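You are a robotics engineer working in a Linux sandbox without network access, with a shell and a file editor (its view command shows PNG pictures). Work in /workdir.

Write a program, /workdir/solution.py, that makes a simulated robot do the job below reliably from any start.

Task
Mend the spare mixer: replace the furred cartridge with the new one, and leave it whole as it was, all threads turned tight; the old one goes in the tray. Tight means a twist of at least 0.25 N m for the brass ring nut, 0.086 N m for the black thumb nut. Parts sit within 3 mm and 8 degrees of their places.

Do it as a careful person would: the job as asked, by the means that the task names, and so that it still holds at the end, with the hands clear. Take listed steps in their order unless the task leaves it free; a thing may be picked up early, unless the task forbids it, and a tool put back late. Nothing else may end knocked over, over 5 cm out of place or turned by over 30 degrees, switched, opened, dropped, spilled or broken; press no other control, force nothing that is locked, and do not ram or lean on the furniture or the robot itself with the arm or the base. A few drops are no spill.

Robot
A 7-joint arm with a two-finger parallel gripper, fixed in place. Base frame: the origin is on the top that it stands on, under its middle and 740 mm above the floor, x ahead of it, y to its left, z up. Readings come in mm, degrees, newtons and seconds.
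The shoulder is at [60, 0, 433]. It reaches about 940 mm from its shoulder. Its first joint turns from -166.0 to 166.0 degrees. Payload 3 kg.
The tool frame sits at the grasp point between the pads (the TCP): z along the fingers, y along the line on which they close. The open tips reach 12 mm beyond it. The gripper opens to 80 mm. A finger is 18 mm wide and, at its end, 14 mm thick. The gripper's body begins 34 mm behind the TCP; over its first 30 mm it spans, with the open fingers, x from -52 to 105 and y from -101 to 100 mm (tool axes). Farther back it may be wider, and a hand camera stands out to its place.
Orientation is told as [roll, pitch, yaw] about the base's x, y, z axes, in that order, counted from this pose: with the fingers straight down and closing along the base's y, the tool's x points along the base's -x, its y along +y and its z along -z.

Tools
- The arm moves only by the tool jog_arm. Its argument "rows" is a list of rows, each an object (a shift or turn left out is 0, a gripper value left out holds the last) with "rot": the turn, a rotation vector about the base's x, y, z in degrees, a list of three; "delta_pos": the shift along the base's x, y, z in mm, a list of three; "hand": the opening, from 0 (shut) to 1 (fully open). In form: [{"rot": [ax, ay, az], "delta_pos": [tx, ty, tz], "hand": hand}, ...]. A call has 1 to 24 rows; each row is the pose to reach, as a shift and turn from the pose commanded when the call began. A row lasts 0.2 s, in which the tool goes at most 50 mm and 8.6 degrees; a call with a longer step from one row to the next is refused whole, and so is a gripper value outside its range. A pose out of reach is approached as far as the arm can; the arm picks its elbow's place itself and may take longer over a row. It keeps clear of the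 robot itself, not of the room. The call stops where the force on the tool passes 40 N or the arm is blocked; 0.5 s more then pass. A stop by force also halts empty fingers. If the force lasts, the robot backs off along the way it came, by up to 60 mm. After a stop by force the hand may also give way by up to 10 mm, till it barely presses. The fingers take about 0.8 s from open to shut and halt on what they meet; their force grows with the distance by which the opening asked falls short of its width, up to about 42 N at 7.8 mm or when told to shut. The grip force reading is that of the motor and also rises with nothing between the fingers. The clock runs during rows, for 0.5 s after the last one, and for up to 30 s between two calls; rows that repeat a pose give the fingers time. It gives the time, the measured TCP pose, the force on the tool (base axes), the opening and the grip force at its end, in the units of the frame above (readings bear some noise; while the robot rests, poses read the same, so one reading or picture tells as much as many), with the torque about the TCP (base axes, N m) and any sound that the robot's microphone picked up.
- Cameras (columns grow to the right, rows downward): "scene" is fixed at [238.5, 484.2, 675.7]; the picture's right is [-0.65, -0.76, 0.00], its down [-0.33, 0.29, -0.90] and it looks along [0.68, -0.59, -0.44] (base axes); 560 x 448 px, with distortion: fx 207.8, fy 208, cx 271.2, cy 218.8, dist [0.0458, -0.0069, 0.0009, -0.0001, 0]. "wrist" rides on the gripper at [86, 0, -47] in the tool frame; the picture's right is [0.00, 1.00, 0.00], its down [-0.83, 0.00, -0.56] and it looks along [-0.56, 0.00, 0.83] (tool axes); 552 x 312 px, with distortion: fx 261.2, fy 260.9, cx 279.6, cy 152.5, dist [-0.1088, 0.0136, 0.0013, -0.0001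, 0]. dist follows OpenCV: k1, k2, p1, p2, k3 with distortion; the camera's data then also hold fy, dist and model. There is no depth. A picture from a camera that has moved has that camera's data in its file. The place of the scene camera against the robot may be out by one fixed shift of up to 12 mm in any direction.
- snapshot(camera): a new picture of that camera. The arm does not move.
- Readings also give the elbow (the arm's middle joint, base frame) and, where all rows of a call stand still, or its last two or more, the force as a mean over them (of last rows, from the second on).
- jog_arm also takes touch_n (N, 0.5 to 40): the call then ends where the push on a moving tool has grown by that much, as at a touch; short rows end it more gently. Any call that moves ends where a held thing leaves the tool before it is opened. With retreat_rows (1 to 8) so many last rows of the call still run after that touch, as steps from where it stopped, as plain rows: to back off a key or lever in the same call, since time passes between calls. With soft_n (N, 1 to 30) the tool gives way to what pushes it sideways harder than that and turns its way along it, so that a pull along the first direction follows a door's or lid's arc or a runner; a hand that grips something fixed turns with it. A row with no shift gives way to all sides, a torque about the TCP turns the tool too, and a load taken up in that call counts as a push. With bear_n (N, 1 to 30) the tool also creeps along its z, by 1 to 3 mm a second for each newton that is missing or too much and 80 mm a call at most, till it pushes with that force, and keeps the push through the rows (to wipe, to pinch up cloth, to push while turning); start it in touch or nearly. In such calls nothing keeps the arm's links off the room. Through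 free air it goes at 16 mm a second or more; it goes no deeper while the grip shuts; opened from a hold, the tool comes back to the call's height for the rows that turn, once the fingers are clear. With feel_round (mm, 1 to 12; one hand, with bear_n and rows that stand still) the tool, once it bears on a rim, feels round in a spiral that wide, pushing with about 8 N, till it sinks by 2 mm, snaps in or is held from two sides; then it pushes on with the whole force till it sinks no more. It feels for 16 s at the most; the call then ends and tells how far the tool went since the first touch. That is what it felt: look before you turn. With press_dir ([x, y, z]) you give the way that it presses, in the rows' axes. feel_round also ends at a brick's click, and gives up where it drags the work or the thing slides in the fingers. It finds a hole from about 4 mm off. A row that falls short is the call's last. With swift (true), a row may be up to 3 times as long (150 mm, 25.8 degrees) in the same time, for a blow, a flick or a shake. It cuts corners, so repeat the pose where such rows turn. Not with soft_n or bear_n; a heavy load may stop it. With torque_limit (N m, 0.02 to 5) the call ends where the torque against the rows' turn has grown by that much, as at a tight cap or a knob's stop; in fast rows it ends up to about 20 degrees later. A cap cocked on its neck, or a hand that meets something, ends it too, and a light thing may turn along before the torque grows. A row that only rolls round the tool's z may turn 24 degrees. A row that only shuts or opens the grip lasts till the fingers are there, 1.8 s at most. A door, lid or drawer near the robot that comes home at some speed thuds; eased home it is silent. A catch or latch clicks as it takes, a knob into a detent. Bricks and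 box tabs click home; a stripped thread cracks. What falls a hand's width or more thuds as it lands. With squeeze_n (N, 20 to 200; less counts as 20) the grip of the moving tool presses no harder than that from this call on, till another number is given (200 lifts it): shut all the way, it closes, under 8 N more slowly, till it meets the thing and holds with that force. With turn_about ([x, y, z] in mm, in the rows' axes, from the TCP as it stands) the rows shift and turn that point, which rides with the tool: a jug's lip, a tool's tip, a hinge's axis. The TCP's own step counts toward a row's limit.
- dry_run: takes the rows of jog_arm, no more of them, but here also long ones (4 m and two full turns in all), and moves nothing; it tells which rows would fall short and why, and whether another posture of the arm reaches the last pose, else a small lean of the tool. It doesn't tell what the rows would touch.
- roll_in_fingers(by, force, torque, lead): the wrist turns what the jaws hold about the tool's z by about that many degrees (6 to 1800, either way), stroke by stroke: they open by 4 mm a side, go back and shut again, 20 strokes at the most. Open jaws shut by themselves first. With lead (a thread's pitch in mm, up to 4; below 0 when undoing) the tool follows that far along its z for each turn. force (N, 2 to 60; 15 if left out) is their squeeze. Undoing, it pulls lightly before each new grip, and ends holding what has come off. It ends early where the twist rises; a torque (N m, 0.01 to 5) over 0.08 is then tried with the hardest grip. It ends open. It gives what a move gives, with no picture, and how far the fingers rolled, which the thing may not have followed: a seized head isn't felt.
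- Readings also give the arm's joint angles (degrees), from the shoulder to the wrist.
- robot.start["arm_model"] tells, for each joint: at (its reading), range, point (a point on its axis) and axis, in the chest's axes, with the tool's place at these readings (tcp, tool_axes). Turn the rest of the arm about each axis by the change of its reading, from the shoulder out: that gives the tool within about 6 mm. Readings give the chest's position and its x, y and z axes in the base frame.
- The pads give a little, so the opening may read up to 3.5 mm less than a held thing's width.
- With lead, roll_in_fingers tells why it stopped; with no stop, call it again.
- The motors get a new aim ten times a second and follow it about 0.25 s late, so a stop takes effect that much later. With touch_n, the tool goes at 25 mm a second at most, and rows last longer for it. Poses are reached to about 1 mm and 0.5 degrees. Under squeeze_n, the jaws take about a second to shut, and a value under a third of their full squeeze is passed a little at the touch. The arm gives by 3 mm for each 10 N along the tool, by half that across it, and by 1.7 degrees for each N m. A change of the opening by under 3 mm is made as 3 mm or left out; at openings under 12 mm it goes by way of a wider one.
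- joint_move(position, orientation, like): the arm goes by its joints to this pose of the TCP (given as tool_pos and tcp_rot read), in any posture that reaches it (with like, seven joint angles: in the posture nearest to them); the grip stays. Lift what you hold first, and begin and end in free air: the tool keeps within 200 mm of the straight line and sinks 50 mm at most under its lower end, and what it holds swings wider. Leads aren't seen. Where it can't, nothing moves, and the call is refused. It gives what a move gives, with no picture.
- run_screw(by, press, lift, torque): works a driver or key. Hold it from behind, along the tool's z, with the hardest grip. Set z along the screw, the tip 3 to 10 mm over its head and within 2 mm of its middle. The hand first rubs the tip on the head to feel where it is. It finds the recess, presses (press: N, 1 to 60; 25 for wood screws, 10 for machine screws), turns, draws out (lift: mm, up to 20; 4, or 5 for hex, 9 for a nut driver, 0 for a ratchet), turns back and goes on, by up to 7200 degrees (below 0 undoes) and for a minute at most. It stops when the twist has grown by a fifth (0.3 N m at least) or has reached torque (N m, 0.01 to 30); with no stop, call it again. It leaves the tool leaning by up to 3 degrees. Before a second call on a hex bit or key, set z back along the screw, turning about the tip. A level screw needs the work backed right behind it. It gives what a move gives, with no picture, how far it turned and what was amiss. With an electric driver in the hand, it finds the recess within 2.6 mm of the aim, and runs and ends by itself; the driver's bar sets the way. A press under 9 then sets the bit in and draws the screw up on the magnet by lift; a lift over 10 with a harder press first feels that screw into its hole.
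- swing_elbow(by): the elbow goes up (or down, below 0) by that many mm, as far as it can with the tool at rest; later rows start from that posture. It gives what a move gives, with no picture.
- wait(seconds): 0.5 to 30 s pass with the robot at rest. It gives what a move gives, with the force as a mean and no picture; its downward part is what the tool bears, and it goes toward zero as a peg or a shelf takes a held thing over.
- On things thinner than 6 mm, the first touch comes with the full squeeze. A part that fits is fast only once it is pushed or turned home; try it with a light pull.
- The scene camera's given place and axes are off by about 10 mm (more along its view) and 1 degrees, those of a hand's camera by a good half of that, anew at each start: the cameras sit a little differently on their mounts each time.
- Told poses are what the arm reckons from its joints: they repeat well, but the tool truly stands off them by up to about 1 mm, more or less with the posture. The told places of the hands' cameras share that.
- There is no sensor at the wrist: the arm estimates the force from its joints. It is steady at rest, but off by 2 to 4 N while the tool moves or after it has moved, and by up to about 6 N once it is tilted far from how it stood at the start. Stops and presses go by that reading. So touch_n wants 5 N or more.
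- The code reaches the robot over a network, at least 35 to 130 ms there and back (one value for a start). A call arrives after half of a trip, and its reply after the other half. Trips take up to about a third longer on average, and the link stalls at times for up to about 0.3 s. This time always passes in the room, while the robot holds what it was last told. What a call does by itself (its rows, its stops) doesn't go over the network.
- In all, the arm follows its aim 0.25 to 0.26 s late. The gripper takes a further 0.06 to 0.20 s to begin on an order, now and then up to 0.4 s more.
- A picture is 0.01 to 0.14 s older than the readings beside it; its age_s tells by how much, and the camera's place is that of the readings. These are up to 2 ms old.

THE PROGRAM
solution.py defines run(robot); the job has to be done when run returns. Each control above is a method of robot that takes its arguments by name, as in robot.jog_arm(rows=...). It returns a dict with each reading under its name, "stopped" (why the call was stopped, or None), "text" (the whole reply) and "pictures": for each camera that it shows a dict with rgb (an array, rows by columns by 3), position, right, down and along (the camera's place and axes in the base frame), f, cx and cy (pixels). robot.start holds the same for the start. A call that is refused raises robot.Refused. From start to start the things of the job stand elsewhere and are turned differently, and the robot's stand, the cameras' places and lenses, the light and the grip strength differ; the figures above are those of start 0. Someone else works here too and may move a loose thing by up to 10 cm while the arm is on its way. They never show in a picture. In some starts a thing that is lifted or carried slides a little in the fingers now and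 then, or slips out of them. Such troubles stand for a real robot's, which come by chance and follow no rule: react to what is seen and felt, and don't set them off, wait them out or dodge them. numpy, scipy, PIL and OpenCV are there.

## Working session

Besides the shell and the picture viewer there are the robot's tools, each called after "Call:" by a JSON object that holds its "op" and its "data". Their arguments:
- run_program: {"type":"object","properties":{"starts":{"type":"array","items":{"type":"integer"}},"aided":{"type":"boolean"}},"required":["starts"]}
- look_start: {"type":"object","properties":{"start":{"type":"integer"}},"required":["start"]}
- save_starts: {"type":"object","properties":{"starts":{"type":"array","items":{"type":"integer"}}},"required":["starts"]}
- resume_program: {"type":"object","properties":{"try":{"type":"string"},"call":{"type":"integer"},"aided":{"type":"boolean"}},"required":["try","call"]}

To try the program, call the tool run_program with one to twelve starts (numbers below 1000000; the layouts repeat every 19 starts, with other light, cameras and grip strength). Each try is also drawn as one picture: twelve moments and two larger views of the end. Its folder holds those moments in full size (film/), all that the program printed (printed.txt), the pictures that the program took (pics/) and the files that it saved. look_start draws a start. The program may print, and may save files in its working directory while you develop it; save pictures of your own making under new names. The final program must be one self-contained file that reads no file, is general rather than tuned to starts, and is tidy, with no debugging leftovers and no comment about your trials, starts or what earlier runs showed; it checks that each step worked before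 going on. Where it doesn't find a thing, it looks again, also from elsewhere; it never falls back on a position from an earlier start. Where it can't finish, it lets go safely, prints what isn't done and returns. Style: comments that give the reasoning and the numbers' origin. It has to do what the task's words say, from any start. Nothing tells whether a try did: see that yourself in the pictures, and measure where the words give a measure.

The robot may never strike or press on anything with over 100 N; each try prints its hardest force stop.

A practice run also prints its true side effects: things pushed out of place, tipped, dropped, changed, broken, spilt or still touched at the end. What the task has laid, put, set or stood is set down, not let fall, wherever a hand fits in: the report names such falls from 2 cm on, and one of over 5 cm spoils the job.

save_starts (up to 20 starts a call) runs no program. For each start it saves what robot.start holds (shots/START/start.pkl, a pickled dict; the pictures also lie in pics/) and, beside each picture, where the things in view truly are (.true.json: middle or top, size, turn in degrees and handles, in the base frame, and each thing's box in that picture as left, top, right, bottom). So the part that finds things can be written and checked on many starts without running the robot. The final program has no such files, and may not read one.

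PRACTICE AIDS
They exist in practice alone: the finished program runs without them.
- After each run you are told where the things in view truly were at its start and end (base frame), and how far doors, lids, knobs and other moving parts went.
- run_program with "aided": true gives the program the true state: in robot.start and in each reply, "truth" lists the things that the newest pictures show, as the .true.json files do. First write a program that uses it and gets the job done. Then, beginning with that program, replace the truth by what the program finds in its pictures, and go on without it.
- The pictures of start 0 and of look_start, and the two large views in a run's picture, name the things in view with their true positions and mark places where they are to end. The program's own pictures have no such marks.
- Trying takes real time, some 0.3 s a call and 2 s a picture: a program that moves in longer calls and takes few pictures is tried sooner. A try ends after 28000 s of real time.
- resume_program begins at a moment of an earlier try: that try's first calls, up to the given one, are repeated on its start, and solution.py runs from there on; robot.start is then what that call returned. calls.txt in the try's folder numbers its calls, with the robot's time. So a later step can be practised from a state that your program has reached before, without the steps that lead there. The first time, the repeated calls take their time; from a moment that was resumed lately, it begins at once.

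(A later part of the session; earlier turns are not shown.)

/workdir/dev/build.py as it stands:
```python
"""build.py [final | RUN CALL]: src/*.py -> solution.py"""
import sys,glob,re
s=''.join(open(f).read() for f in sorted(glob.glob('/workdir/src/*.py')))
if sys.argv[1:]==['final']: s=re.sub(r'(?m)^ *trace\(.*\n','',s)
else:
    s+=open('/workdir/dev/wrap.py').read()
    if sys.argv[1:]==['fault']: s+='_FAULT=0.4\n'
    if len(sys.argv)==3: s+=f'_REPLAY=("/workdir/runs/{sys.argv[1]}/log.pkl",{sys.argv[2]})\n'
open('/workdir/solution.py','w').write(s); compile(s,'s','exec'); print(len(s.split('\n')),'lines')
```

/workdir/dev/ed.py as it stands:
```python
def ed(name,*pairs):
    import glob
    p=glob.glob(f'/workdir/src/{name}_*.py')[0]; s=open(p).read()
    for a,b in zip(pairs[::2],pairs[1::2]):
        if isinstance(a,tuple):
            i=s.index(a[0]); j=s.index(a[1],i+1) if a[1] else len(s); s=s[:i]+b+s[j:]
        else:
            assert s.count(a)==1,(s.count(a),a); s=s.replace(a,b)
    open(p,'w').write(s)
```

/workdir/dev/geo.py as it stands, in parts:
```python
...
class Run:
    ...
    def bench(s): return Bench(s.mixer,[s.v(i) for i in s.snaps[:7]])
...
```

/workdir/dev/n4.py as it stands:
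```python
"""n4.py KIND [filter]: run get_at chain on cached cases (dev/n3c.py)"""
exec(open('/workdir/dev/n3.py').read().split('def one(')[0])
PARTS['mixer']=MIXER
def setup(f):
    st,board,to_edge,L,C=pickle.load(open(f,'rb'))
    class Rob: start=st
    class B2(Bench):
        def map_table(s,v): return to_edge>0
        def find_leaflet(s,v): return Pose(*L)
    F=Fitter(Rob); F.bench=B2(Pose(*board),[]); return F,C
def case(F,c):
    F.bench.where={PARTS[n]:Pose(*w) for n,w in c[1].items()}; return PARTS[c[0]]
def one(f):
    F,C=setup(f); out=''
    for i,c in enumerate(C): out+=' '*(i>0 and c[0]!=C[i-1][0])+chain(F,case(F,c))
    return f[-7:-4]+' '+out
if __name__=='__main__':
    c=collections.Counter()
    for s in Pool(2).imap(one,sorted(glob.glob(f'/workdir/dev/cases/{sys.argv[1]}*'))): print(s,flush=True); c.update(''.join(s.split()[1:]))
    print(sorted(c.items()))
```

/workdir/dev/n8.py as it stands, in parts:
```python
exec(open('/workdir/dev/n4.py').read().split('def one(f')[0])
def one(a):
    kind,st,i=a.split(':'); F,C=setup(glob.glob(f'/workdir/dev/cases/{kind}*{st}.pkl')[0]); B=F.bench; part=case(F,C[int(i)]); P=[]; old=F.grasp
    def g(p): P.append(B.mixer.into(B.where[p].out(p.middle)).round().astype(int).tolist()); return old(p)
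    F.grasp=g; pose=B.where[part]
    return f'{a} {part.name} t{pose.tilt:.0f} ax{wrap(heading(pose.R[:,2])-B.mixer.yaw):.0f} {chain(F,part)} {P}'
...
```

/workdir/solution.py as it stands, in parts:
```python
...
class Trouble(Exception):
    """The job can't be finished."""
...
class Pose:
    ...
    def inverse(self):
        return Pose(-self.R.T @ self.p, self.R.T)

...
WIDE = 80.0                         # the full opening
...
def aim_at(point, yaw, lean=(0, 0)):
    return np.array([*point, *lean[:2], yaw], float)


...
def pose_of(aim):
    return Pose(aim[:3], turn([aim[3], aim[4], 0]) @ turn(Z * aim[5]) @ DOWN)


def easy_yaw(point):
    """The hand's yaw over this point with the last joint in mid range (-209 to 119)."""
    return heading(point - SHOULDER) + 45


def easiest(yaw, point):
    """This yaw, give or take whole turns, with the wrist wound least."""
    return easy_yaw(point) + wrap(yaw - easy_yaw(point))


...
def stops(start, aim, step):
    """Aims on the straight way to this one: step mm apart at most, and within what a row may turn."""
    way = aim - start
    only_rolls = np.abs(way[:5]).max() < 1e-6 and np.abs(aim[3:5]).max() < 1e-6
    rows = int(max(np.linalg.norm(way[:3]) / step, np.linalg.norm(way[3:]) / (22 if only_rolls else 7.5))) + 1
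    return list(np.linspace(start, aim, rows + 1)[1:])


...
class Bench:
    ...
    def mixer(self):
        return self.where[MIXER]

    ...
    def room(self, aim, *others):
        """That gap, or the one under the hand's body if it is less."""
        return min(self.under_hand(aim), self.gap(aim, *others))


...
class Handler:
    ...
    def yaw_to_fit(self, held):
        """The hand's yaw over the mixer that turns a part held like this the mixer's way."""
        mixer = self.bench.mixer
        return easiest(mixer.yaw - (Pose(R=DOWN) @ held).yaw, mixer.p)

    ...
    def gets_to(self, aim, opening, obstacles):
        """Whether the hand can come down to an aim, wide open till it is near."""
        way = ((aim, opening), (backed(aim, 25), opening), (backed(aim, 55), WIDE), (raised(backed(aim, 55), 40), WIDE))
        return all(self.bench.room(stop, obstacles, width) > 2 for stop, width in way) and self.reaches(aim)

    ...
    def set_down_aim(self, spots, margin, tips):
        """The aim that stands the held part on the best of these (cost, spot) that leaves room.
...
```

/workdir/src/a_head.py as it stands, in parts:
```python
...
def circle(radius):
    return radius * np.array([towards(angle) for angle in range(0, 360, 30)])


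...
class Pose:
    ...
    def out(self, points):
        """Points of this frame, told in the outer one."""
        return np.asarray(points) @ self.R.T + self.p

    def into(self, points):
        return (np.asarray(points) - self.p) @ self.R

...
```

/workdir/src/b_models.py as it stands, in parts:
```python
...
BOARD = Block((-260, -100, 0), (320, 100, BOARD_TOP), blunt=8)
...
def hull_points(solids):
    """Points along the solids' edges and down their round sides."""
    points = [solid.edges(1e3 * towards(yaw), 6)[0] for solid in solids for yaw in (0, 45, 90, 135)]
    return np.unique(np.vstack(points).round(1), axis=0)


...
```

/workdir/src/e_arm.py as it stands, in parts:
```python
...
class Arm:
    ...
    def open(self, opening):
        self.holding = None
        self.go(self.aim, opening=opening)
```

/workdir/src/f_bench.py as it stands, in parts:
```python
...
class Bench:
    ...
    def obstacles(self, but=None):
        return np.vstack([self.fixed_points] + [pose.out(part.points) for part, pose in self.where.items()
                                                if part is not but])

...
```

```bash
cd /workdir && cat > dev/n5.py <<'EOF'
exec(open('/workdir/dev/n4.py').read().split('def one(f')[0])
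ims=[]
for a in sys.argv[1:]:
    kind,st,i=a.split(':'); F,C=setup(glob.glob(f'/workdir/dev/cases/{kind}*{st}.pkl')[0]); B=F.bench; part=case(F,C[int(i)])
    im=np.full((300,420,3),255,'u1'); px=lambda p:tuple(int(v) for v in (B.board.into(p)[:2]*(.65,-.65)+(190,180)))
    for p in B.obstacles(part): cv2.circle(im,px(p),1,(150,150,150),-1)
    for p in hull_points([BOARD]): cv2.circle(im,px(B.board.out(p)),1,(255,150,50),-1)
    for p in B.where[part].out(part.points): cv2.circle(im,px(p),1,(0,0,255),-1)
    cv2.putText(im,a,(3,14),0,.5,0); ims.append(im)
cv2.imwrite('/workdir/v/n5.png',np.vstack([np.hstack(ims[i:i+3]) for i in range(0,len(ims),3)]))
EOF
python dev/n5.py board:180:14 board:181:14 board:186:13 board:187:13 mixer:186:13 mixer:180:14
```

```text
(no output)
```

View /workdir/v/n5.png

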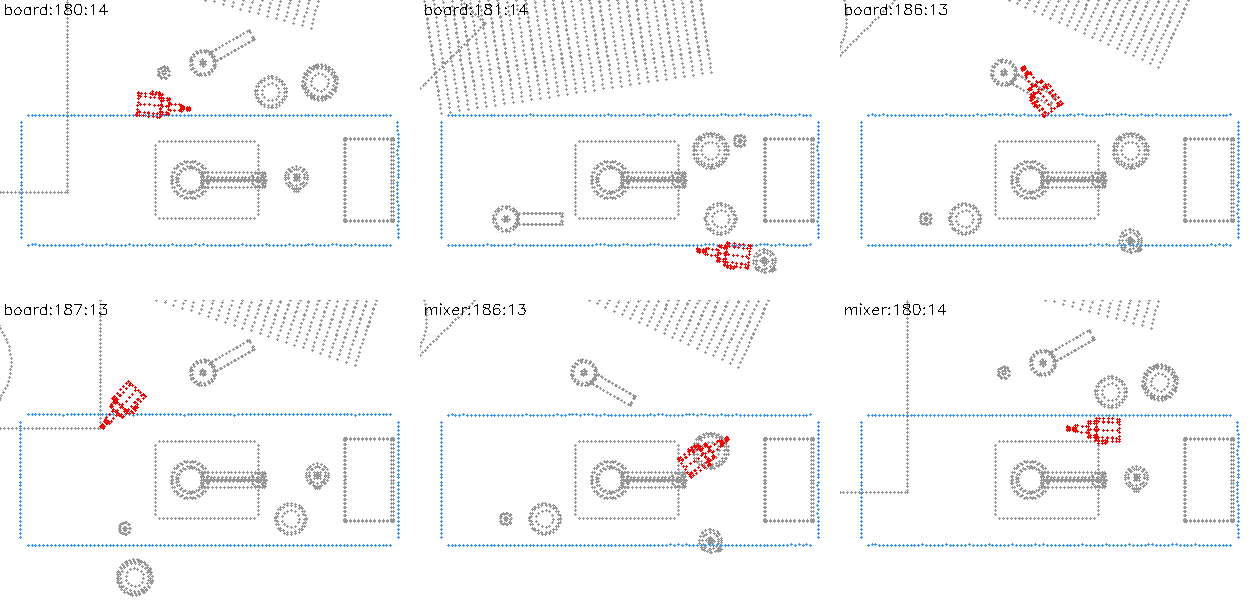

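```bash
cd /workdir && python dev/build.py final && python dev/lint.py && awk 'length>120' solution.py; python dev/build.py fault
```

```text
2022 lines
unused def run
unused local edges eye
undefined set()
2099 lines
```

Call:
{"op": "run_program", "data": {"starts": [1020,1021,1022,1023,1024,1025,1026,1027,1028,1029,1032,1036], "aided": true}}

```text
start 1020: the program ran to its end; ended at 1462 s after 787 calls; force stops 0; side effects: none; picture: runs/054_start1020/film.png
truly, at the start (base frame, mm): new cartridge middle [571.0, 394.0, 40.0], turned -156.0 degrees; chrome tap lever middle [349.0, 363.0, 161.0], turned 45.0 degrees; chrome collar middle [325.0, 339.0, 127.0], turned 45.0 degrees; black thumb nut middle [325.0, 339.0, 174.0], turned 45.0 degrees; tray top [520.0, 534.0, 14.0], turned 45.0 degrees; tap leaflet middle [192.0, 702.0, 133.0], turned 62.0 degrees
truly, at the end (base frame, mm): chrome tap lever middle [350.0, 363.0, 161.0], turned 44.0 degrees; chrome collar middle [325.0, 340.0, 127.0], turned 31.0 degrees; black thumb nut middle [325.0, 340.0, 174.0], turned 100.0 degrees; furred cartridge middle [523.0, 535.0, 54.0], turned 45.0 degrees; tray top [520.0, 534.0, 14.0], turned 45.0 degrees; spare mixer middle [348.0, 362.0, 67.0], turned 45.0 degrees; tap parts board middle [347.0, 361.0, 5.0], turned 45.0 degrees; tray middle [520.0, 534.0, 24.0], turned 45.0 degrees
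Setback: the thumb nut has slipped out of the fingers.
Setback: the collar has slipped out of the fingers.
Setback: the ring nut has slipped out of the fingers.
Setback: the new cartridge has slipped out of the fingers.
Setback: the ring nut has slipped out of the fingers.
Setback: the fingers met something over the ring nut.
The mixer is mended.
787 1462s END cpu 175.69

start 1021: the program ran to its end; ended at 900 s after 518 calls; force stops 0; side effects: none; picture: runs/054_start1021/film.png
truly, at the start (base frame, mm): new cartridge middle [681.0, 216.0, 50.0], turned 105.0 degrees; chrome tap lever middle [526.0, 186.0, 161.0], turned 45.0 degrees; chrome collar middle [502.0, 163.0, 127.0], turned 45.0 degrees; black thumb nut middle [502.0, 163.0, 174.0], turned 45.0 degrees; tray top [696.0, 357.0, 14.0], turned 45.0 degrees; tap leaflet middle [238.0, 439.0, 133.0], turned 59.0 degrees
truly, at the end (base frame, mm): chrome tap lever middle [526.0, 188.0, 161.0], turned 47.0 degrees; chrome collar middle [502.0, 163.0, 127.0], turned 45.0 degrees; black thumb nut middle [502.0, 163.0, 174.0], turned -54.0 degrees; furred cartridge middle [696.0, 358.0, 54.0], turned 44.0 degrees; tray top [697.0, 357.0, 14.0], turned 45.0 degrees; spare mixer middle [524.0, 185.0, 67.0], turned 45.0 degrees; tap parts board middle [523.0, 184.0, 5.0], turned 45.0 degrees; tray middle [697.0, 357.0, 24.0], turned 45.0 degrees; tap leaflet middle [238.0, 439.0, 133.0], turned 59.0 degrees
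Setback: the thumb nut has slipped out of the fingers.
Setback: the lever has slipped out of the fingers.
Setback: the furred cartridge has slipped out of the fingers.
The mixer is mended.
518 899s END cpu 106.79

start 1022: the program ran to its end; ended at 1142 s after 624 calls; force stops 0; side effects: none; picture: runs/054_start1022/film.png
truly, at the start (base frame, mm): new cartridge middle [678.0, 136.0, 50.0], turned -9.0 degrees; chrome tap lever middle [526.0, 116.0, 161.0], turned 45.0 degrees; chrome collar middle [502.0, 92.0, 127.0], turned 45.0 degrees; black thumb nut middle [502.0, 92.0, 174.0], turned 45.0 degrees; tray top [697.0, 286.0, 14.0], turned 45.0 degrees; tap leaflet middle [288.0, 371.0, 133.0], turned 21.0 degrees
truly, at the end (base frame, mm): chrome tap lever middle [526.0, 116.0, 161.0], turned 46.0 degrees; chrome collar middle [502.0, 92.0, 127.0], turned 14.0 degrees; black thumb nut middle [502.0, 92.0, 174.0], turned 165.0 degrees; furred cartridge middle [698.0, 286.0, 54.0], turned 45.0 degrees; tray top [697.0, 286.0, 14.0], turned 45.0 degrees; spare mixer middle [524.0, 114.0, 67.0], turned 45.0 degrees; tap parts board middle [523.0, 113.0, 5.0], turned 45.0 degrees; tray middle [697.0, 286.0, 24.0], turned 45.0 degrees; tap leaflet middle [288.0, 371.0, 133.0], turned 21.0 degrees
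Setback: the furred cartridge has slipped out of the fingers.
Setback: the new cartridge has slipped out of the fingers.
Setback: the ring nut has slipped out of the fingers.
Setback: the collar has slipped out of the fingers.
Setback: the lever isn't where it was.
The mixer is mended.
624 1142s END cpu 215.28

start 1023: the program ran to its end; ended at 816 s after 349 calls; force stops 0; side effects: mixer worn was dropped, not set down; picture: runs/054_start1023/film.png
truly, at the start (base frame, mm): new cartridge middle [233.0, 566.0, 50.0], turned 84.0 degrees; chrome tap lever middle [240.0, 403.0, 161.0], turned 90.0 degrees; chrome collar middle [240.0, 370.0, 127.0], turned 90.0 degrees; black thumb nut middle [240.0, 370.0, 174.0], turned 90.0 degrees; tray top [240.0, 645.0, 14.0], turned 90.0 degrees; spare mixer middle [240.0, 401.0, 67.0], turned 90.0 degrees; tap parts board middle [240.0, 400.0, 5.0], turned 90.0 degrees; tray middle [240.0, 645.0, 24.0], turned 90.0 degrees
truly, at the end (base frame, mm): new cartridge middle [233.0, 566.0, 50.0], turned 84.0 degrees; chrome tap lever middle [59.0, 419.0, 15.0], turned 120.0 degrees; brass ring nut middle [300.0, 540.0, 18.0], turned 164.0 degrees; chrome collar middle [389.0, 285.0, 14.0], turned -36.0 degrees; black thumb nut middle [315.0, 255.0, 17.0], turned -154.0 degrees; furred cartridge middle [-33.0, 295.0, 19.0], turned 168.0 degrees; tray top [240.0, 645.0, 14.0], turned 90.0 degrees; tap leaflet middle [-95.0, 455.0, 133.0], turned 72.0 degrees; spare mixer middle [240.0, 401.0, 67.0], turned 90.0 degrees; tap parts board middle [240.0, 400.0, 5.0], turned 90.0 degrees
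Setback: the thumb nut has slipped out of the fingers.
Setback: the collar has slipped out of the fingers.
Setback: the ring nut has slipped out of the fingers.
Setback: the furred cartridge has slipped out of the fingers.
Setback: the hand can't get at the furred cartridge.
Setback: the hand can't get at the furred cartridge.
Setback: the hand can't get at the furred cartridge.
Setback: the hand can't get at the furred cartridge.
Setback: the hand can't get at the furred cartridge.
Stopped, since 6 tries with the furred cartridge have failed. Not done: furred cartridge put in the tray, new cartridge fitted, ring nut fitted, collar fitted, lever fitted, thumb nut fitted
349 816s END cpu 237.50

start 1024: the program ran to its end; ended at 1445 s after 774 calls; force stops 0; side effects: none; picture: runs/054_start1024/film.png
truly, at the start (base frame, mm): new cartridge middle [359.0, 694.0, 40.0], turned 148.0 degrees; chrome tap lever middle [240.0, 503.0, 161.0], turned 90.0 degrees; chrome collar middle [240.0, 470.0, 127.0], turned 90.0 degrees; black thumb nut middle [240.0, 470.0, 174.0], turned 90.0 degrees; tray top [240.0, 745.0, 14.0], turned 90.0 degrees; spare mixer middle [240.0, 501.0, 67.0], turned 90.0 degrees
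truly, at the end (base frame, mm): new cartridge middle [240.0, 472.0, 135.0], turned 89.0 degrees; chrome tap lever middle [166.0, 638.0, 25.0], turned -150.0 degrees; chrome collar middle [240.0, 470.0, 127.0], turned 116.0 degrees; black thumb nut middle [301.0, 310.0, 17.0], turned -109.0 degrees; furred cartridge middle [239.0, 745.0, 54.0], turned 90.0 degrees; tray top [240.0, 745.0, 14.0], turned 90.0 degrees; tray middle [240.0, 745.0, 24.0], turned 90.0 degrees; tap leaflet middle [-44.0, 538.0, 133.0], turned 98.0 degrees; spare mixer middle [240.0, 501.0, 67.0], turned 90.0 degrees; tap parts board middle [240.0, 500.0, 5.0], turned 90.0 degrees
Setback: the thumb nut has slipped out of the fingers.
Setback: the collar has slipped out of the fingers.
Setback: the ring nut has slipped out of the fingers.
Setback: the lever has slipped out of the fingers.
Stopped, since the lever won't stand upright. Not done: lever fitted, thumb nut fitted
774 1445s END cpu 317.71

start 1025: the program ran to its end; ended at 1115 s after 627 calls; force stops 0; side effects: none; picture: runs/054_start1025/film.png
truly, at the start (base frame, mm): new cartridge middle [413.0, 645.0, 40.0], turned 180.0 degrees; chrome tap lever middle [290.0, 503.0, 161.0], turned 90.0 degrees; chrome collar middle [290.0, 470.0, 127.0], turned 90.0 degrees; black thumb nut middle [290.0, 470.0, 174.0], turned 90.0 degrees; tray top [290.0, 745.0, 14.0], turned 90.0 degrees; spare mixer middle [290.0, 501.0, 67.0], turned 90.0 degrees; tap leaflet middle [-105.0, 528.0, 133.0], turned 109.0 degrees; tap parts board middle [290.0, 500.0, 5.0], turned 90.0 degrees
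truly, at the end (base frame, mm): chrome tap lever middle [290.0, 504.0, 161.0], turned 89.0 degrees; chrome collar middle [290.0, 470.0, 127.0], turned -167.0 degrees; black thumb nut middle [290.0, 470.0, 174.0], turned 35.0 degrees; furred cartridge middle [291.0, 746.0, 54.0], turned 90.0 degrees; tray top [290.0, 745.0, 14.0], turned 90.0 degrees; spare mixer middle [290.0, 501.0, 67.0], turned 90.0 degrees; tap parts board middle [290.0, 500.0, 5.0], turned 90.0 degrees; tray middle [290.0, 745.0, 24.0], turned 90.0 degrees
Setback: the thumb nut has slipped out of the fingers.
Setback: the lever has slipped out of the fingers.
Setback: the collar has slipped out of the fingers.
Setback: the ring nut has slipped out of the fingers.
Setback: the furred cartridge has slipped out of the fingers.
Setback: the ring nut isn't where it was.
Setback: the ring nut has slipped out of the fingers.
Setback: the lever has slipped out of the fingers.
The mixer is mended.
627 1115s END cpu 135.12

start 1026: the program ran to its end; ended at 1176 s after 649 calls; force stops 0; side effects: none; picture: runs/054_start1026/film.png
truly, at the start (base frame, mm): new cartridge middle [655.0, 203.0, 40.0], turned 30.0 degrees; chrome tap lever middle [490.0, 222.0, 161.0], turned 45.0 degrees; chrome collar middle [467.0, 198.0, 127.0], turned 45.0 degrees; black thumb nut middle [467.0, 198.0, 174.0], turned 45.0 degrees; tray top [661.0, 393.0, 14.0], turned 45.0 degrees; spare mixer middle [489.0, 220.0, 67.0], turned 45.0 degrees
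truly, at the end (base frame, mm): chrome tap lever middle [492.0, 222.0, 161.0], turned 45.0 degrees; chrome collar middle [467.0, 198.0, 127.0], turned 46.0 degrees; black thumb nut middle [467.0, 198.0, 174.0], turned 179.0 degrees; furred cartridge middle [661.0, 394.0, 54.0], turned 45.0 degrees; tray top [661.0, 393.0, 14.0], turned 45.0 degrees; spare mixer middle [490.0, 221.0, 67.0], turned 45.0 degrees; tap parts board middle [488.0, 219.0, 5.0], turned 45.0 degrees; tap leaflet middle [181.0, 380.0, 133.0], turned 27.0 degrees; tray middle [661.0, 393.0, 24.0], turned 45.0 degrees
Setback: the new cartridge has slipped out of the fingers.
Setback: the new cartridge has slipped out of the fingers.
Setback: the ring nut has slipped out of the fingers.
Setback: the thumb nut has slipped out of the fingers.
The mixer is mended.
649 1176s END cpu 169.29

start 1027: the program ran to its end; ended at 1037 s after 536 calls; force stops 0; side effects: none; picture: runs/054_start1027/film.png
truly, at the start (base frame, mm): new cartridge middle [441.0, 551.0, 17.0], turned 97.0 degrees; chrome tap lever middle [290.0, 453.0, 161.0], turned 90.0 degrees; chrome collar middle [290.0, 420.0, 127.0], turned 90.0 degrees; black thumb nut middle [290.0, 420.0, 174.0], turned 90.0 degrees; tray top [290.0, 695.0, 14.0], turned 90.0 degrees; spare mixer middle [290.0, 451.0, 67.0], turned 90.0 degrees; tap parts board middle [290.0, 450.0, 5.0], turned 90.0 degrees; tap leaflet middle [9.0, 550.0, 133.0], turned 89.0 degrees
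truly, at the end (base frame, mm): new cartridge middle [290.0, 422.0, 135.0], turned 90.0 degrees; chrome tap lever middle [290.0, 454.0, 160.0], turned 90.0 degrees; chrome collar middle [290.0, 420.0, 127.0], turned 90.0 degrees; black thumb nut middle [263.0, 452.0, 42.0], turned -154.0 degrees; furred cartridge middle [291.0, 696.0, 54.0], turned 90.0 degrees; tray top [290.0, 695.0, 14.0], turned 90.0 degrees; spare mixer middle [290.0, 452.0, 67.0], turned 90.0 degrees; tap parts board middle [290.0, 450.0, 5.0], turned 90.0 degrees; tap leaflet middle [9.0, 550.0, 133.0], turned 89.0 degrees; tray middle [290.0, 695.0, 24.0], turned 90.0 degrees
Setback: the new cartridge has slipped out of the fingers.
Setback: the ring nut has slipped out of the fingers.
Setback: the thumb nut has slipped out of the fingers.
Setback: the hand can't get at the thumb nut.
Setback: the hand can't get at the thumb nut.
Setback: the hand can't get at the thumb nut.
Setback: the hand can't get at the thumb nut.
Setback: the hand can't get at the thumb nut.
Stopped, since 6 tries with the thumb nut have failed. Not done: thumb nut fitted
536 1037s END cpu 256.49

start 1028: the program ran to its end; ended at 1000 s after 566 calls; force stops 0; side effects: none; picture: runs/054_start1028/film.png
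truly, at the start (base frame, mm): new cartridge middle [361.0, 598.0, 40.0], turned 49.0 degrees; chrome tap lever middle [240.0, 503.0, 161.0], turned 90.0 degrees; chrome collar middle [240.0, 470.0, 127.0], turned 90.0 degrees; black thumb nut middle [240.0, 470.0, 174.0], turned 90.0 degrees; tray top [240.0, 745.0, 14.0], turned 90.0 degrees; spare mixer middle [240.0, 501.0, 67.0], turned 90.0 degrees; tap parts board middle [240.0, 500.0, 5.0], turned 90.0 degrees; tap leaflet middle [-146.0, 555.0, 133.0], turned 103.0 degrees; tray middle [240.0, 745.0, 24.0], turned 90.0 degrees
truly, at the end (base frame, mm): chrome tap lever middle [240.0, 504.0, 161.0], turned 91.0 degrees; chrome collar middle [240.0, 470.0, 127.0], turned 148.0 degrees; black thumb nut middle [240.0, 470.0, 174.0], turned 145.0 degrees; furred cartridge middle [239.0, 746.0, 54.0], turned 90.0 degrees; tray top [240.0, 745.0, 14.0], turned 90.0 degrees; spare mixer middle [240.0, 501.0, 67.0], turned 90.0 degrees; tap parts board middle [240.0, 500.0, 5.0], turned 90.0 degrees; tray middle [240.0, 745.0, 24.0], turned 90.0 degrees
Setback: the lever has slipped out of the fingers.
Setback: the furred cartridge has slipped out of the fingers.
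Setback: the collar has slipped out of the fingers.
Setback: the thumb nut has slipped out of the fingers.
Setback: the thumb nut isn't where it was.
The mixer is mended.
566 1000s END cpu 157.11

start 1029: the program ran to its end; ended at 912 s after 529 calls; force stops 0; side effects: none; picture: runs/054_start1029/film.png
truly, at the start (base frame, mm): new cartridge middle [426.0, 528.0, 40.0], turned 115.0 degrees; chrome tap lever middle [290.0, 403.0, 161.0], turned 90.0 degrees; chrome collar middle [290.0, 370.0, 127.0], turned 90.0 degrees; black thumb nut middle [290.0, 370.0, 174.0], turned 90.0 degrees; tray top [290.0, 645.0, 14.0], turned 90.0 degrees
truly, at the end (base frame, mm): chrome tap lever middle [290.0, 404.0, 161.0], turned 90.0 degrees; chrome collar middle [290.0, 370.0, 127.0], turned -174.0 degrees; black thumb nut middle [290.0, 370.0, 174.0], turned 18.0 degrees; furred cartridge middle [290.0, 646.0, 54.0], turned 90.0 degrees; tray top [290.0, 645.0, 14.0], turned 90.0 degrees; spare mixer middle [290.0, 402.0, 67.0], turned 90.0 degrees; tap parts board middle [290.0, 400.0, 5.0], turned 90.0 degrees; tray middle [290.0, 645.0, 24.0], turned 90.0 degrees; tap leaflet middle [-61.0, 491.0, 133.0], turned 80.0 degrees
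Setback: the lever has slipped out of the fingers.
Setback: the collar has slipped out of the fingers.
Setback: the ring nut has slipped out of the fingers.
Setback: the thumb nut has slipped out of the fingers.
The mixer is mended.
529 912s END cpu 70.62

start 1032: the program ran to its end; ended at 959 s after 525 calls; force stops 0; side effects: mixer lever is still touched; picture: runs/054_start1032/film.png
truly, at the start (base frame, mm): new cartridge middle [345.0, 637.0, 50.0], turned 27.0 degrees; chrome tap lever middle [340.0, 503.0, 161.0], turned 90.0 degrees; chrome collar middle [340.0, 470.0, 127.0], turned 90.0 degrees; black thumb nut middle [340.0, 470.0, 174.0], turned 90.0 degrees; tray top [340.0, 745.0, 14.0], turned 90.0 degrees; tap leaflet middle [65.0, 443.0, 133.0], turned 94.0 degrees
truly, at the end (base frame, mm): new cartridge middle [341.0, 472.0, 135.0], turned 90.0 degrees; chrome tap lever middle [488.0, 390.0, 34.0], turned 98.0 degrees; chrome collar middle [340.0, 470.0, 127.0], turned -158.0 degrees; furred cartridge middle [318.0, 740.0, 54.0], turned 90.0 degrees; tray top [340.0, 745.0, 14.0], turned 90.0 degrees; spare mixer middle [340.0, 502.0, 67.0], turned 90.0 degrees; tap parts board middle [340.0, 500.0, 5.0], turned 90.0 degrees; tray middle [340.0, 745.0, 24.0], turned 90.0 degrees; tap leaflet middle [65.0, 443.0, 133.0], turned 94.0 degrees
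Setback: the thumb nut has slipped out of the fingers.
Setback: the lever has slipped out of the fingers.
Setback: the ring nut has slipped out of the fingers.
Setback: the furred cartridge has slipped out of the fingers.
Setback: the collar has slipped out of the fingers.
Stopped, since there is no room to put the lever down. Not done: lever fitted, thumb nut fitted
525 959s END cpu 157.99

start 1036: the program ran to its end; ended at 1198 s after 419 calls; force stops 0; side effects: mixer lever on the floor; picture: runs/054_start1036/film.png
truly, at the start (base frame, mm): new cartridge middle [722.0, 277.0, 40.0], turned 62.0 degrees; chrome tap lever middle [490.0, 222.0, 161.0], turned 45.0 degrees; chrome collar middle [467.0, 198.0, 127.0], turned 45.0 degrees; black thumb nut middle [467.0, 198.0, 174.0], turned 45.0 degrees; tray top [661.0, 393.0, 14.0], turned 45.0 degrees; spare mixer middle [489.0, 220.0, 67.0], turned 45.0 degrees; tap parts board middle [488.0, 219.0, 5.0], turned 45.0 degrees; tap leaflet middle [258.0, 314.0, 133.0], turned 54.0 degrees
truly, at the end (base frame, mm): new cartridge middle [722.0, 277.0, 40.0], turned 62.0 degrees; chrome tap lever middle [898.0, 95.0, -730.0], turned -174.0 degrees; chrome collar middle [467.0, 198.0, 127.0], turned 45.0 degrees; black thumb nut middle [418.0, 42.0, 17.0], turned 112.0 degrees; furred cartridge middle [468.0, 199.0, 135.0], turned 45.0 degrees; tray top [661.0, 393.0, 14.0], turned 45.0 degrees; spare mixer middle [489.0, 221.0, 67.0], turned 45.0 degrees; tap parts board middle [488.0, 219.0, 5.0], turned 45.0 degrees; tap leaflet middle [258.0, 314.0, 133.0], turned 54.0 degrees; tray middle [661.0, 393.0, 24.0], turned 45.0 degrees
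Setback: the thumb nut has slipped out of the fingers.
Setback: the lever has slipped out of the fingers.
Setback: the lever isn't where it was.
Setback: the lever isn't where it was.
Setback: the lever isn't where it was.
Setback: the lever isn't where it was.
Setback: the lever isn't where it was.
Stopped, since 6 tries with the lever have failed. Not done: lever taken off, collar taken off, ring nut taken off, furred cartridge put in the tray, new cartridge fitted, ring nut fitted, collar fitted, lever fitted, thumb nut fitted
419 1198s END cpu 592.77
```

```bash
cd /workdir; f(){ grep "$2\|SETBACK\|TROUBLE" runs/054_start$1/trace.txt | grep -v "sight\|confirm\|hold\|grip " | cut -c1-135; }; f 1032 lever | tail -5; echo; f 1024 lever | grep -v "examine lever \[[0-9.]*\] " | tail -52 | head -30; echo; f 1027 thumb | tail -22 | head -9; echo; f 1036 lever | head -8; grep "!!" runs/054_start1036/trace.txt | cut -c1-140 | head -5
```

```text
501 911s down lever [-0.41 0.01 0.05 0.29 0.16 -0.28] -0.10 [515.4 368.7 21.9]
507 919s examine lever [0.70] [478.2 383.6 20.7] 175.99 96.60
511 929s examine lever [0.74 0.79] [478.3 384.2 22.1] 174.90 98.86
511 929s pick lever [478.0 385.2 25.3 47.3 26.1 -61.1] 39.40
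524 959s TROUBLE there is no room to put the lever down

477 803s SETBACK the lever has slipped out of the fingers
489 815s seated lever 0.53 (1 0.39) [0.45 -8.00 30.6] 59.07 0.74
495 856s examine lever [0.75 0.70] [160.4 560.2 10.0] 0.00 137.50
495 856s pick lever [160.4 560.2 24.0 0.00 0.00 -2.50] 39.40
507 881s put lever [195.2 655.1 25.1 0.00 0.00 70.3] 38.35
511 892s down lever [-0.15 -0.15 -0.47 -0.03 0.22 0.20] 1.00 [195.0 654.7 10.0]
519 904s examine lever [0.78 0.73] [195.1 654.7 10.0] 0.00 -149.76
519 904s pick lever [195.1 654.7 24.0 0.00 0.00 70.2] 39.40
531 933s put lever [195.1 654.6 24.0 0.00 0.00 70.3] 38.35
535 942s down lever [-0.29 -0.31 -0.10 -0.01 -0.32 -0.03] 2.10 [194.9 654.5 10.0]
545 956s examine lever [0.77 0.72] [195.1 654.4 10.0] 0.00 -149.60
545 956s pick lever [195.1 654.4 24.0 0.00 0.00 70.4] 39.40
558 985s put lever [195.2 655.0 23.8 0.00 0.00 69.6] 38.37
562 993s down lever [0.17 0.19 0.27 0.09 -0.04 -0.24] 0.50 [195.3 655.0 10.0]
570 1005s examine lever [0.79 0.71] [195.6 655.2 10.0] 0.00 -149.99
570 1005s pick lever [195.6 655.2 24.0 0.00 0.00 70.0] 39.40
582 1032s put lever [195.1 654.7 23.7 0.00 0.00 70.5] 38.34
586 1041s down lever [-0.11 0.02 0.17 0.25 0.12 0.31] 1.40 [195.0 654.9 10.0]
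594 1053s examine lever [0.76 0.71] [195.2 654.8 10.0] 0.00 -149.52
594 1053s pick lever [195.2 654.8 24.0 0.00 0.00 70.5] 39.40
603 1077s put lever [195.2 654.8 24.0 0.00 0.00 70.0] 38.36
607 1085s down lever [-0.17 0.36 0.13 -0.09 0.03 -0.19] 0.30 [195.0 655.2 10.0]
615 1098s examine lever [0.78 0.65] [195.0 655.0 10.0] 0.00 -150.20
615 1098s pick lever [195.0 655.0 24.0 0.00 0.00 69.8] 39.40
627 1131s put lever [195.1 654.6 24.1 0.00 0.00 70.1] 38.35
631 1140s down lever [0.03 0.23 0.00 -0.16 -0.15 0.21] 1.40 [195.2 655.0 10.0]
639 1152s examine lever [0.80 0.70] [195.5 654.8 10.0] 0.00 -149.78
639 1152s pick lever [195.5 654.8 24.0 0.00 0.00 70.2] 39.40
648 1176s put lever [195.2 655.0 24.2 0.00 -0.00 69.9] 38.36
652 1184s down lever [-0.02 0.14 -0.00 -0.00 0.00 0.19] 0.50 [195.1 654.9 10.0]

440 770s SETBACK the thumb nut has slipped out of the fingers
452 784s seated thumb nut 0.52 (0.20 0.04) [-0.36 -4.10 -1.23] 20.49 -0.82
455 790s examine thumb nut [0.67] [263.8 457.2 43.7] 90.00 171.13
458 797s examine thumb nut [0.59 0.64] [263.1 451.5 36.5] 2.40 0.02
458 797s SETBACK the hand can't get at the thumb nut
469 837s seated thumb nut 0.54 (0.09 0.13) [3.06 -4.81 -0.30] 20.44 0.80
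472 845s examine thumb nut [0.68] [266.4 458.4 38.3] 35.52 59.94
476 853s examine thumb nut [0.59 0.70] [262.8 451.6 34.6] 0.00 0.00
476 853s SETBACK the hand can't get at the thumb nut

64 124s SETBACK the thumb nut has slipped out of the fingers
110 198s put lever [364.3 73.8 24.4 0.00 0.00 15.1] 41.89
110 198s INJECT lever
111 200s SETBACK the lever has slipped out of the fingers
122 211s seated lever 0.45 (1 1) [-0.20 -4.51 -4.39] 41.32 -6.07
169 394s pick lever [513.8 217.2 164.8 1.89 -2.33 39.0] 16
172 398s SETBACK the lever isn't where it was
181 407s seated lever 0.49 (0.26 1) [2.56 3.51 20.2] 47.48 2.48
64 124s !! jog_arm ft_torque: [-0.34, 0.13, 0.11] | heard: thud | INJECTED: left the tool
111 200s !! jog_arm ft_torque: [-0.18, 0.19, 0.03] | heard: thud | INJECTED: left the tool
112 201s !! jog_arm ft_torque: [-0.19, 0.23, 0.04] | heard: thud, thud
```

```bash
cd /workdir && python - <<'EOF'
import sys
sys.path.insert(0,'/workdir/dev')
from ed import ed
ed('g','''        self.missed = None      # the thing''','''        self.taken_at = None    # the aim at which it was gripped
        self.missed = None      # the thing''',
'''        self.held = arm.pose.inverse() @ self.bench.where[part]
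''','''        self.held, self.taken_at = arm.pose.inverse() @ self.bench.where[part], aim
''',
'''        """The aim that stands the held part on the best of these (cost, spot) that leaves room.
''','''        """The aim that stands the held part on the best of these (cost, spot) that leaves room, or None.
''',
'''        if aim is None:
            raise Trouble(f"there is no room to put the {part.name} down")
''','',
'''            aim = self.set_down_aim(spots, margin, tips)
''','''            aim = self.set_down_aim(spots, margin, tips)
            if aim is None and into:
                raise Trouble(f"the hand can't reach into the {into.name}")
            if aim is None:         # it goes back to where it lay, to be taken another way
                aim = self.taken_at
                arm.barred.append(aim)
''',
'''    def ready(self, part, aim):
        """Whether a part that is taken at this aim can go onto the mixer without a new grip."""
        pose = self.bench.where[part]
        wound = self.yaw_to_fit(pose_of(aim).inverse() @ pose) - easy_yaw(self.bench.mixer.p)
        return (pose.tilt < 3 and not aim[3:5].any() and abs(wound) < 150
''','''    def overwound(self, held):
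        """Whether that yaw is too near the wrist's stops."""
        return abs(self.yaw_to_fit(held) - easy_yaw(self.bench.mixer.p)) > 150

    def ready(self, part, aim):
        """Whether a part that is taken at this aim can go onto the mixer without a new grip."""
        pose = self.bench.where[part]
        return (pose.tilt < 3 and not aim[3:5].any() and not self.overwound(pose_of(aim).inverse() @ pose)
''',
'''                cost += 40 * (not self.gets_to(again, WIDE, obstacles))
''','''                cost += 40 * (not self.gets_to(again, WIDE, obstacles))
            elif cost < best and self.overwound(self.held):     # or it will be from the other side
                cost += 40 * (not self.gets_to(aim_at(option[:3], easiest(yaw + 180, spot)), WIDE, obstacles))
''')
EOF
python dev/build.py final && python dev/lint.py && awk 'length>120' solution.py; python dev/build.py 054_start1032 524
```

```text
2031 lines
unused def run
unused local edges eye
undefined set()
2108 lines
```

Call:
{"op": "resume_program", "data": {"try": "054_start1032", "call": 524, "aided": true}}

```text
start 1032: the program ran to its end; ended at 1752 s after 342 calls; force stops 0; side effects: none; picture: runs/055_start1032/film.png
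truly, at the start (base frame, mm): new cartridge middle [345.0, 637.0, 50.0], turned 27.0 degrees; chrome tap lever middle [340.0, 503.0, 161.0], turned 90.0 degrees; chrome collar middle [340.0, 470.0, 127.0], turned 90.0 degrees; black thumb nut middle [340.0, 470.0, 174.0], turned 90.0 degrees; tray top [340.0, 745.0, 14.0], turned 90.0 degrees; tap leaflet middle [65.0, 443.0, 133.0], turned 94.0 degrees
truly, at the end (base frame, mm): new cartridge middle [341.0, 472.0, 135.0], turned 90.0 degrees; chrome tap lever middle [471.0, 245.0, 10.0], turned -120.0 degrees; chrome collar middle [340.0, 470.0, 127.0], turned -158.0 degrees; furred cartridge middle [318.0, 740.0, 54.0], turned 90.0 degrees; tray top [340.0, 745.0, 14.0], turned 90.0 degrees; spare mixer middle [340.0, 502.0, 67.0], turned 90.0 degrees; tap parts board middle [340.0, 500.0, 5.0], turned 90.0 degrees
Setback: the thumb nut has slipped out of the fingers.
Setback: the lever has slipped out of the fingers.
Setback: the ring nut has slipped out of the fingers.
Setback: the furred cartridge has slipped out of the fingers.
Setback: the collar has slipped out of the fingers.
Setback: the fingers missed the lever.
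Setback: the fingers missed the lever.
Setback: the fingers missed the lever.
Setback: the lever has slipped out of the fingers.
Setback: the fingers missed the lever.
Setback: the fingers missed the lever.
Stopped, since 6 tries with the lever have failed. Not done: lever fitted, thumb nut fitted
866 1752s END cpu 381.14
```

```bash
cd /workdir && grep "lever\|SETBACK\|TROUBLE\|!!\|DIFF" runs/055_start1032/trace.txt | grep -v "sight\|confirm\|hold\|grip \|examine lever \[[0-9.]*\] " | awk '$1>480' | cut -c1-135 | head -40; python dev/build.py 054_start1024 507
```

```text
486 878s pick lever [329.6 342.0 26.5 18.3 15.5 130.3] 39.40
495 892s put lever [509.0 369.8 21.7 7.07 53.5 -7.52] 57.70
501 911s down lever [-0.41 0.01 0.05 0.29 0.16 -0.28] -0.10 [515.4 368.7 21.9]
511 929s examine lever [0.74 0.79] [478.3 384.2 22.1] 174.90 98.86
511 929s pick lever [478.0 385.2 25.3 47.3 26.1 -61.1] 39.40
524 959s put lever None inf
528 997s down lever [0.88 0.28 0.27 0.04 -0.28 0.09] 2.60 [479.6 383.7 22.9]
536 1013s examine lever [0.77 0.76] [479.2 384.4 22.6] 176.58 97.38
536 1013s pick lever [478.9 385.0 25.8 26.8 3.47 97.4] 39.40
549 1038s put lever None inf
553 1046s down lever [0.65 0.98 0.52 0.02 -0.19 -0.20] 0.80 [479.7 385.1 23.4]
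563 1066s examine lever [0.77 0.72] [479.4 383.8 22.6] 174.55 98.76
563 1066s pick lever [478.9 384.8 23.1 -23.1 14.0 238.8] 39.40
572 1090s put lever [515.6 382.5 22.1 14.0 52.2 -15.0] 63.26
578 1112s down lever [-0.17 -0.21 -0.68 0.21 0.05 -0.20] 3.10 [515.6 383.1 21.5]
588 1134s examine lever [0.81 0.69] [477.6 378.6 22.0] 174.28 -99.02
588 1134s pick lever [477.1 377.6 17.4 -29.5 34.0 41.0] 39.40
602 1167s put lever None inf
606 1175s down lever [0.40 0.43 0.34 0.17 -0.11 -0.57] -0.20 [477.5 379.1 23.1]
617 1198s examine lever [0.74 0.82] [475.9 379.0 22.4] 176.60 -101.41
617 1198s pick lever [475.8 378.4 18.3 -15.0 18.8 218.6] 39.40
627 1224s put lever None inf
631 1233s down lever [-0.06 -0.18 -0.30 -0.00 0.13 -0.19] 0.30 [476.2 378.5 23.7]
639 1248s examine lever [0.73 0.80] [474.9 377.5 22.8] 174.31 -103.57
639 1248s pick lever [461.5 322.7 24.9 14.6 -3.52 76.4] 16
651 1275s SETBACK the fingers missed the lever
662 1296s examine lever [0.77 0.75] [474.9 377.8 22.7] 174.39 -103.59
662 1296s pick lever [461.3 323.0 25.8 -26.2 6.35 256.4] 16
672 1321s SETBACK the fingers missed the lever
681 1337s examine lever [0.70 0.76] [474.8 377.5 22.5] 174.13 -103.28
681 1337s nudge lever [504.1 426.3 16.3 2.76 1.19 113.3] [521.9 385.0 16.3 2.76 1.19 113.3]
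693 1370s examine lever [0.75 0.78] [489.8 337.8 23.1] 174.31 -107.79
693 1370s pick lever [472.6 284.1 24.6 11.4 -3.67 72.2] 16
706 1398s SETBACK the fingers missed the lever
717 1416s examine lever [0.77 0.68] [489.6 338.3 22.2] 174.65 -108.06
717 1416s pick lever [472.1 284.7 23.1 -25.7 8.37 251.9] 16
729 1440s !! jog_arm ft_torque: [0.04, -0.05, 0.16] | stopped in row 5: the held thing left the tool; the commanded pose is now the mea
729 1440s SETBACK the lever has slipped out of the fingers
739 1460s examine lever [0.78 0.84] [490.7 343.0 22.4] 175.24 -107.89
739 1460s nudge lever [535.5 378.7 16.3 3.00 0.16 93.0] [539.2 308.8 16.3 3.00 0.16 93.0]
2108 lines
```

Call:
{"op": "resume_program", "data": {"try": "054_start1024", "call": 507, "aided": true}}

```text
start 1024: the program ran to its end; ended at 1103 s after 109 calls; force stops 0; side effects: none; picture: runs/056_start1024/film.png
truly, at the start (base frame, mm): new cartridge middle [359.0, 694.0, 40.0], turned 148.0 degrees; chrome tap lever middle [240.0, 503.0, 161.0], turned 90.0 degrees; chrome collar middle [240.0, 470.0, 127.0], turned 90.0 degrees; black thumb nut middle [240.0, 470.0, 174.0], turned 90.0 degrees; tray top [240.0, 745.0, 14.0], turned 90.0 degrees; spare mixer middle [240.0, 501.0, 67.0], turned 90.0 degrees
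truly, at the end (base frame, mm): chrome tap lever middle [240.0, 504.0, 161.0], turned 90.0 degrees; chrome collar middle [240.0, 470.0, 127.0], turned 116.0 degrees; black thumb nut middle [240.0, 470.0, 174.0], turned 23.0 degrees; furred cartridge middle [239.0, 745.0, 54.0], turned 90.0 degrees; tray top [240.0, 745.0, 14.0], turned 90.0 degrees; spare mixer middle [240.0, 501.0, 67.0], turned 90.0 degrees; tap parts board middle [240.0, 500.0, 5.0], turned 90.0 degrees; tap leaflet middle [-44.0, 538.0, 133.0], turned 98.0 degrees; tray middle [240.0, 745.0, 24.0], turned 90.0 degrees
Setback: the thumb nut has slipped out of the fingers.
Setback: the collar has slipped out of the fingers.
Setback: the ring nut has slipped out of the fingers.
Setback: the lever has slipped out of the fingers.
The mixer is mended.
616 1103s END cpu 127.25
```

```bash
cd /workdir && python dev/build.py final && python dev/lint.py; wc -l solution.py src/*.py; diff <(cat old/final_048.py) solution.py | head -300
```

```text
2031 lines
unused def run
unused local edges eye
undefined set()
  2030 solution.py
   198 src/a_head.py
   109 src/b_models.py
   179 src/c_fit.py
   233 src/d_find.py
   239 src/e_arm.py
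   183 src/f_bench.py
   554 src/g_hand.py
   355 src/h_job.py
  4080 total
1094a1095,1099
>     def way_out(self, part):
>         """The heading that leads a part straight away from what is nearest to it."""
>         rays = self.where[part].out(part.middle) - self.obstacles(part)
>         return heading(np.exp(-np.linalg.norm(rays, axis=1) / 10) @ rays)
> 
1155a1161
>         self.taken_at = None    # the aim at which it was gripped
1417a1424,1427
>     def overwound(self, held):
>         """Whether that yaw is too near the wrist's stops."""
>         return abs(self.yaw_to_fit(held) - easy_yaw(self.bench.mixer.p)) > 150
> 
1421,1422c1431
<         wound = self.yaw_to_fit(pose_of(aim).inverse() @ pose) - easy_yaw(self.bench.mixer.p)
<         return (pose.tilt < 3 and not aim[3:5].any() and abs(wound) < 150
---
>         return (pose.tilt < 3 and not aim[3:5].any() and not self.overwound(pose_of(aim).inverse() @ pose)
1455c1464
<         Next to something else it may be taken with the side of the pads, 5 mm off their middle.
---
>         Next to something else it may be taken with the side of the pads, which reach 9 mm from their middle.
1458,1459c1467,1468
<         for (point, yaws, width), off in itertools.product(grips(part, self.bench.where[part]), (0, 5)):
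<             point = point + off * towards(heading(point - obstacles[cdist([point], obstacles).argmin()]))
---
>         for (point, yaws, width), off in itertools.product(grips(part, self.bench.where[part]), (0, 5, 7.5)):
>             point = point + off * towards(self.bench.way_out(part))
1467c1476,1479
<         """The first and last aim of the best push with one open finger that gets a part more room, or None."""
---
>         """The first and last aim of the best push with one open finger that gets a part more room, or None.
> 
>         The hand may swing as for a grip, and heel over onto that finger, which lifts its body out of a narrow gap.
>         """
1471c1483,1485
<         hands = list(itertools.product((0, -0.6, 0.6), range(0, 360, 45), (-32, -20, 0, 20, 33, 45), (-1, 1)))
---
>         hands = [(6 * abs(aside) + angle % 90 + abs(swing) / 3 + heel / 2, aside, angle, swing, heel, side)
>                  for aside in (0, -1, 1) for angle in range(0, 360, 45) for swing in (-32, -20, -10, -3, 20, 33, 45)
>                  for heel in (0, 30) for side in (-1, 1)]
1473c1487
<         for bearing, length in itertools.product(bench.mixer.yaw + np.arange(0, 360, 15), NUDGES):
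---
>         for bearing, length in itertools.product(bench.way_out(part) + np.arange(0, 360, 15), NUDGES):
1475,1482c1489,1499
<             if bench.inland(middle + push) >= min(50, bench.inland(middle)) and not bench.blocks(part, push):
<                 freedom = cdist([(middle + push)[:2]], obstacles[:, :2]).min() + length
<                 options += [(10 * abs(aside) + angle % 90 + abs(swing) / 3 - freedom, push, aside, angle, swing, side)
<                             for aside, angle, swing, side in hands]
<         for _, push, aside, angle, swing, side in sorted(options, key=first):
<             track = upright(at_height(middle, floor + 4 + abs(swing) / 10), heading(push))
<             tip = track.out([track.into(bulk)[:, 0].min() - 14, aside * part.radius, 0])
<             aim = aim_at(tip, easiest(track.yaw + angle, tip), swing * towards(track.yaw + angle + 90))
---
>             end = middle + push
>             if bench.inland(end) >= min(50, bench.inland(middle)) and not bench.blocks(part, push):
>                 freedom = cdist([end[:2]], obstacles[:, :2]).min() + length
>                 # Along the leaflet, the way out leads away from the mixer and, above all, from the robot's plate.
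>                 freedom += min(apart(end, bench.mixer.p), 300) / 4 + min(STAND[0].distance([end]), 300) / 3
>                 options += [(cost - freedom, push, *hand) for cost, *hand in hands]
>         for _, push, aside, angle, swing, heel, side in sorted(options, key=first):
>             track = upright(at_height(middle, floor + 4 + abs(swing) / 10 + heel / 6), heading(push))
>             tip = track.out([track.into(bulk)[:, 0].min() - 14, aside * (part.radius / 2 + 5), 0])
>             yaw = easiest(track.yaw + angle, tip)
>             aim = aim_at(tip, yaw, swing * towards(yaw + 90) - side * heel * towards(yaw))
1486c1503
<                     and self.gets_to(aim, WIDE, bench.obstacles()) and self.reaches(way[-1])):
---
>                     and self.gets_to(aim, WIDE, bench.obstacles()) and self.gets_to(way[-1], WIDE, obstacles)):
1524c1541
<         self.held = arm.pose.inverse() @ self.bench.where[part]
---
>         self.held, self.taken_at = arm.pose.inverse() @ self.bench.where[part], aim
1557c1574
<         """The aim that stands the held part on the best of these (cost, spot) that leaves room.
---
>         """The aim that stands the held part on the best of these (cost, spot) that leaves room, or None.
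1590a1608,1609
>             elif cost < best and self.overwound(self.held):     # or it will be from the other side
>                 cost += 40 * (not self.gets_to(aim_at(option[:3], easiest(yaw + 180, spot)), WIDE, obstacles))
1595,1596d1613
<         if aim is None:
<             raise Trouble(f"there is no room to put the {part.name} down")
1624a1642,1646
>             if aim is None and into:
>                 raise Trouble(f"the hand can't reach into the {into.name}")
>             if aim is None:         # it goes back to where it lay, to be taken another way
>                 aim = self.taken_at
>                 arm.barred.append(aim)
```

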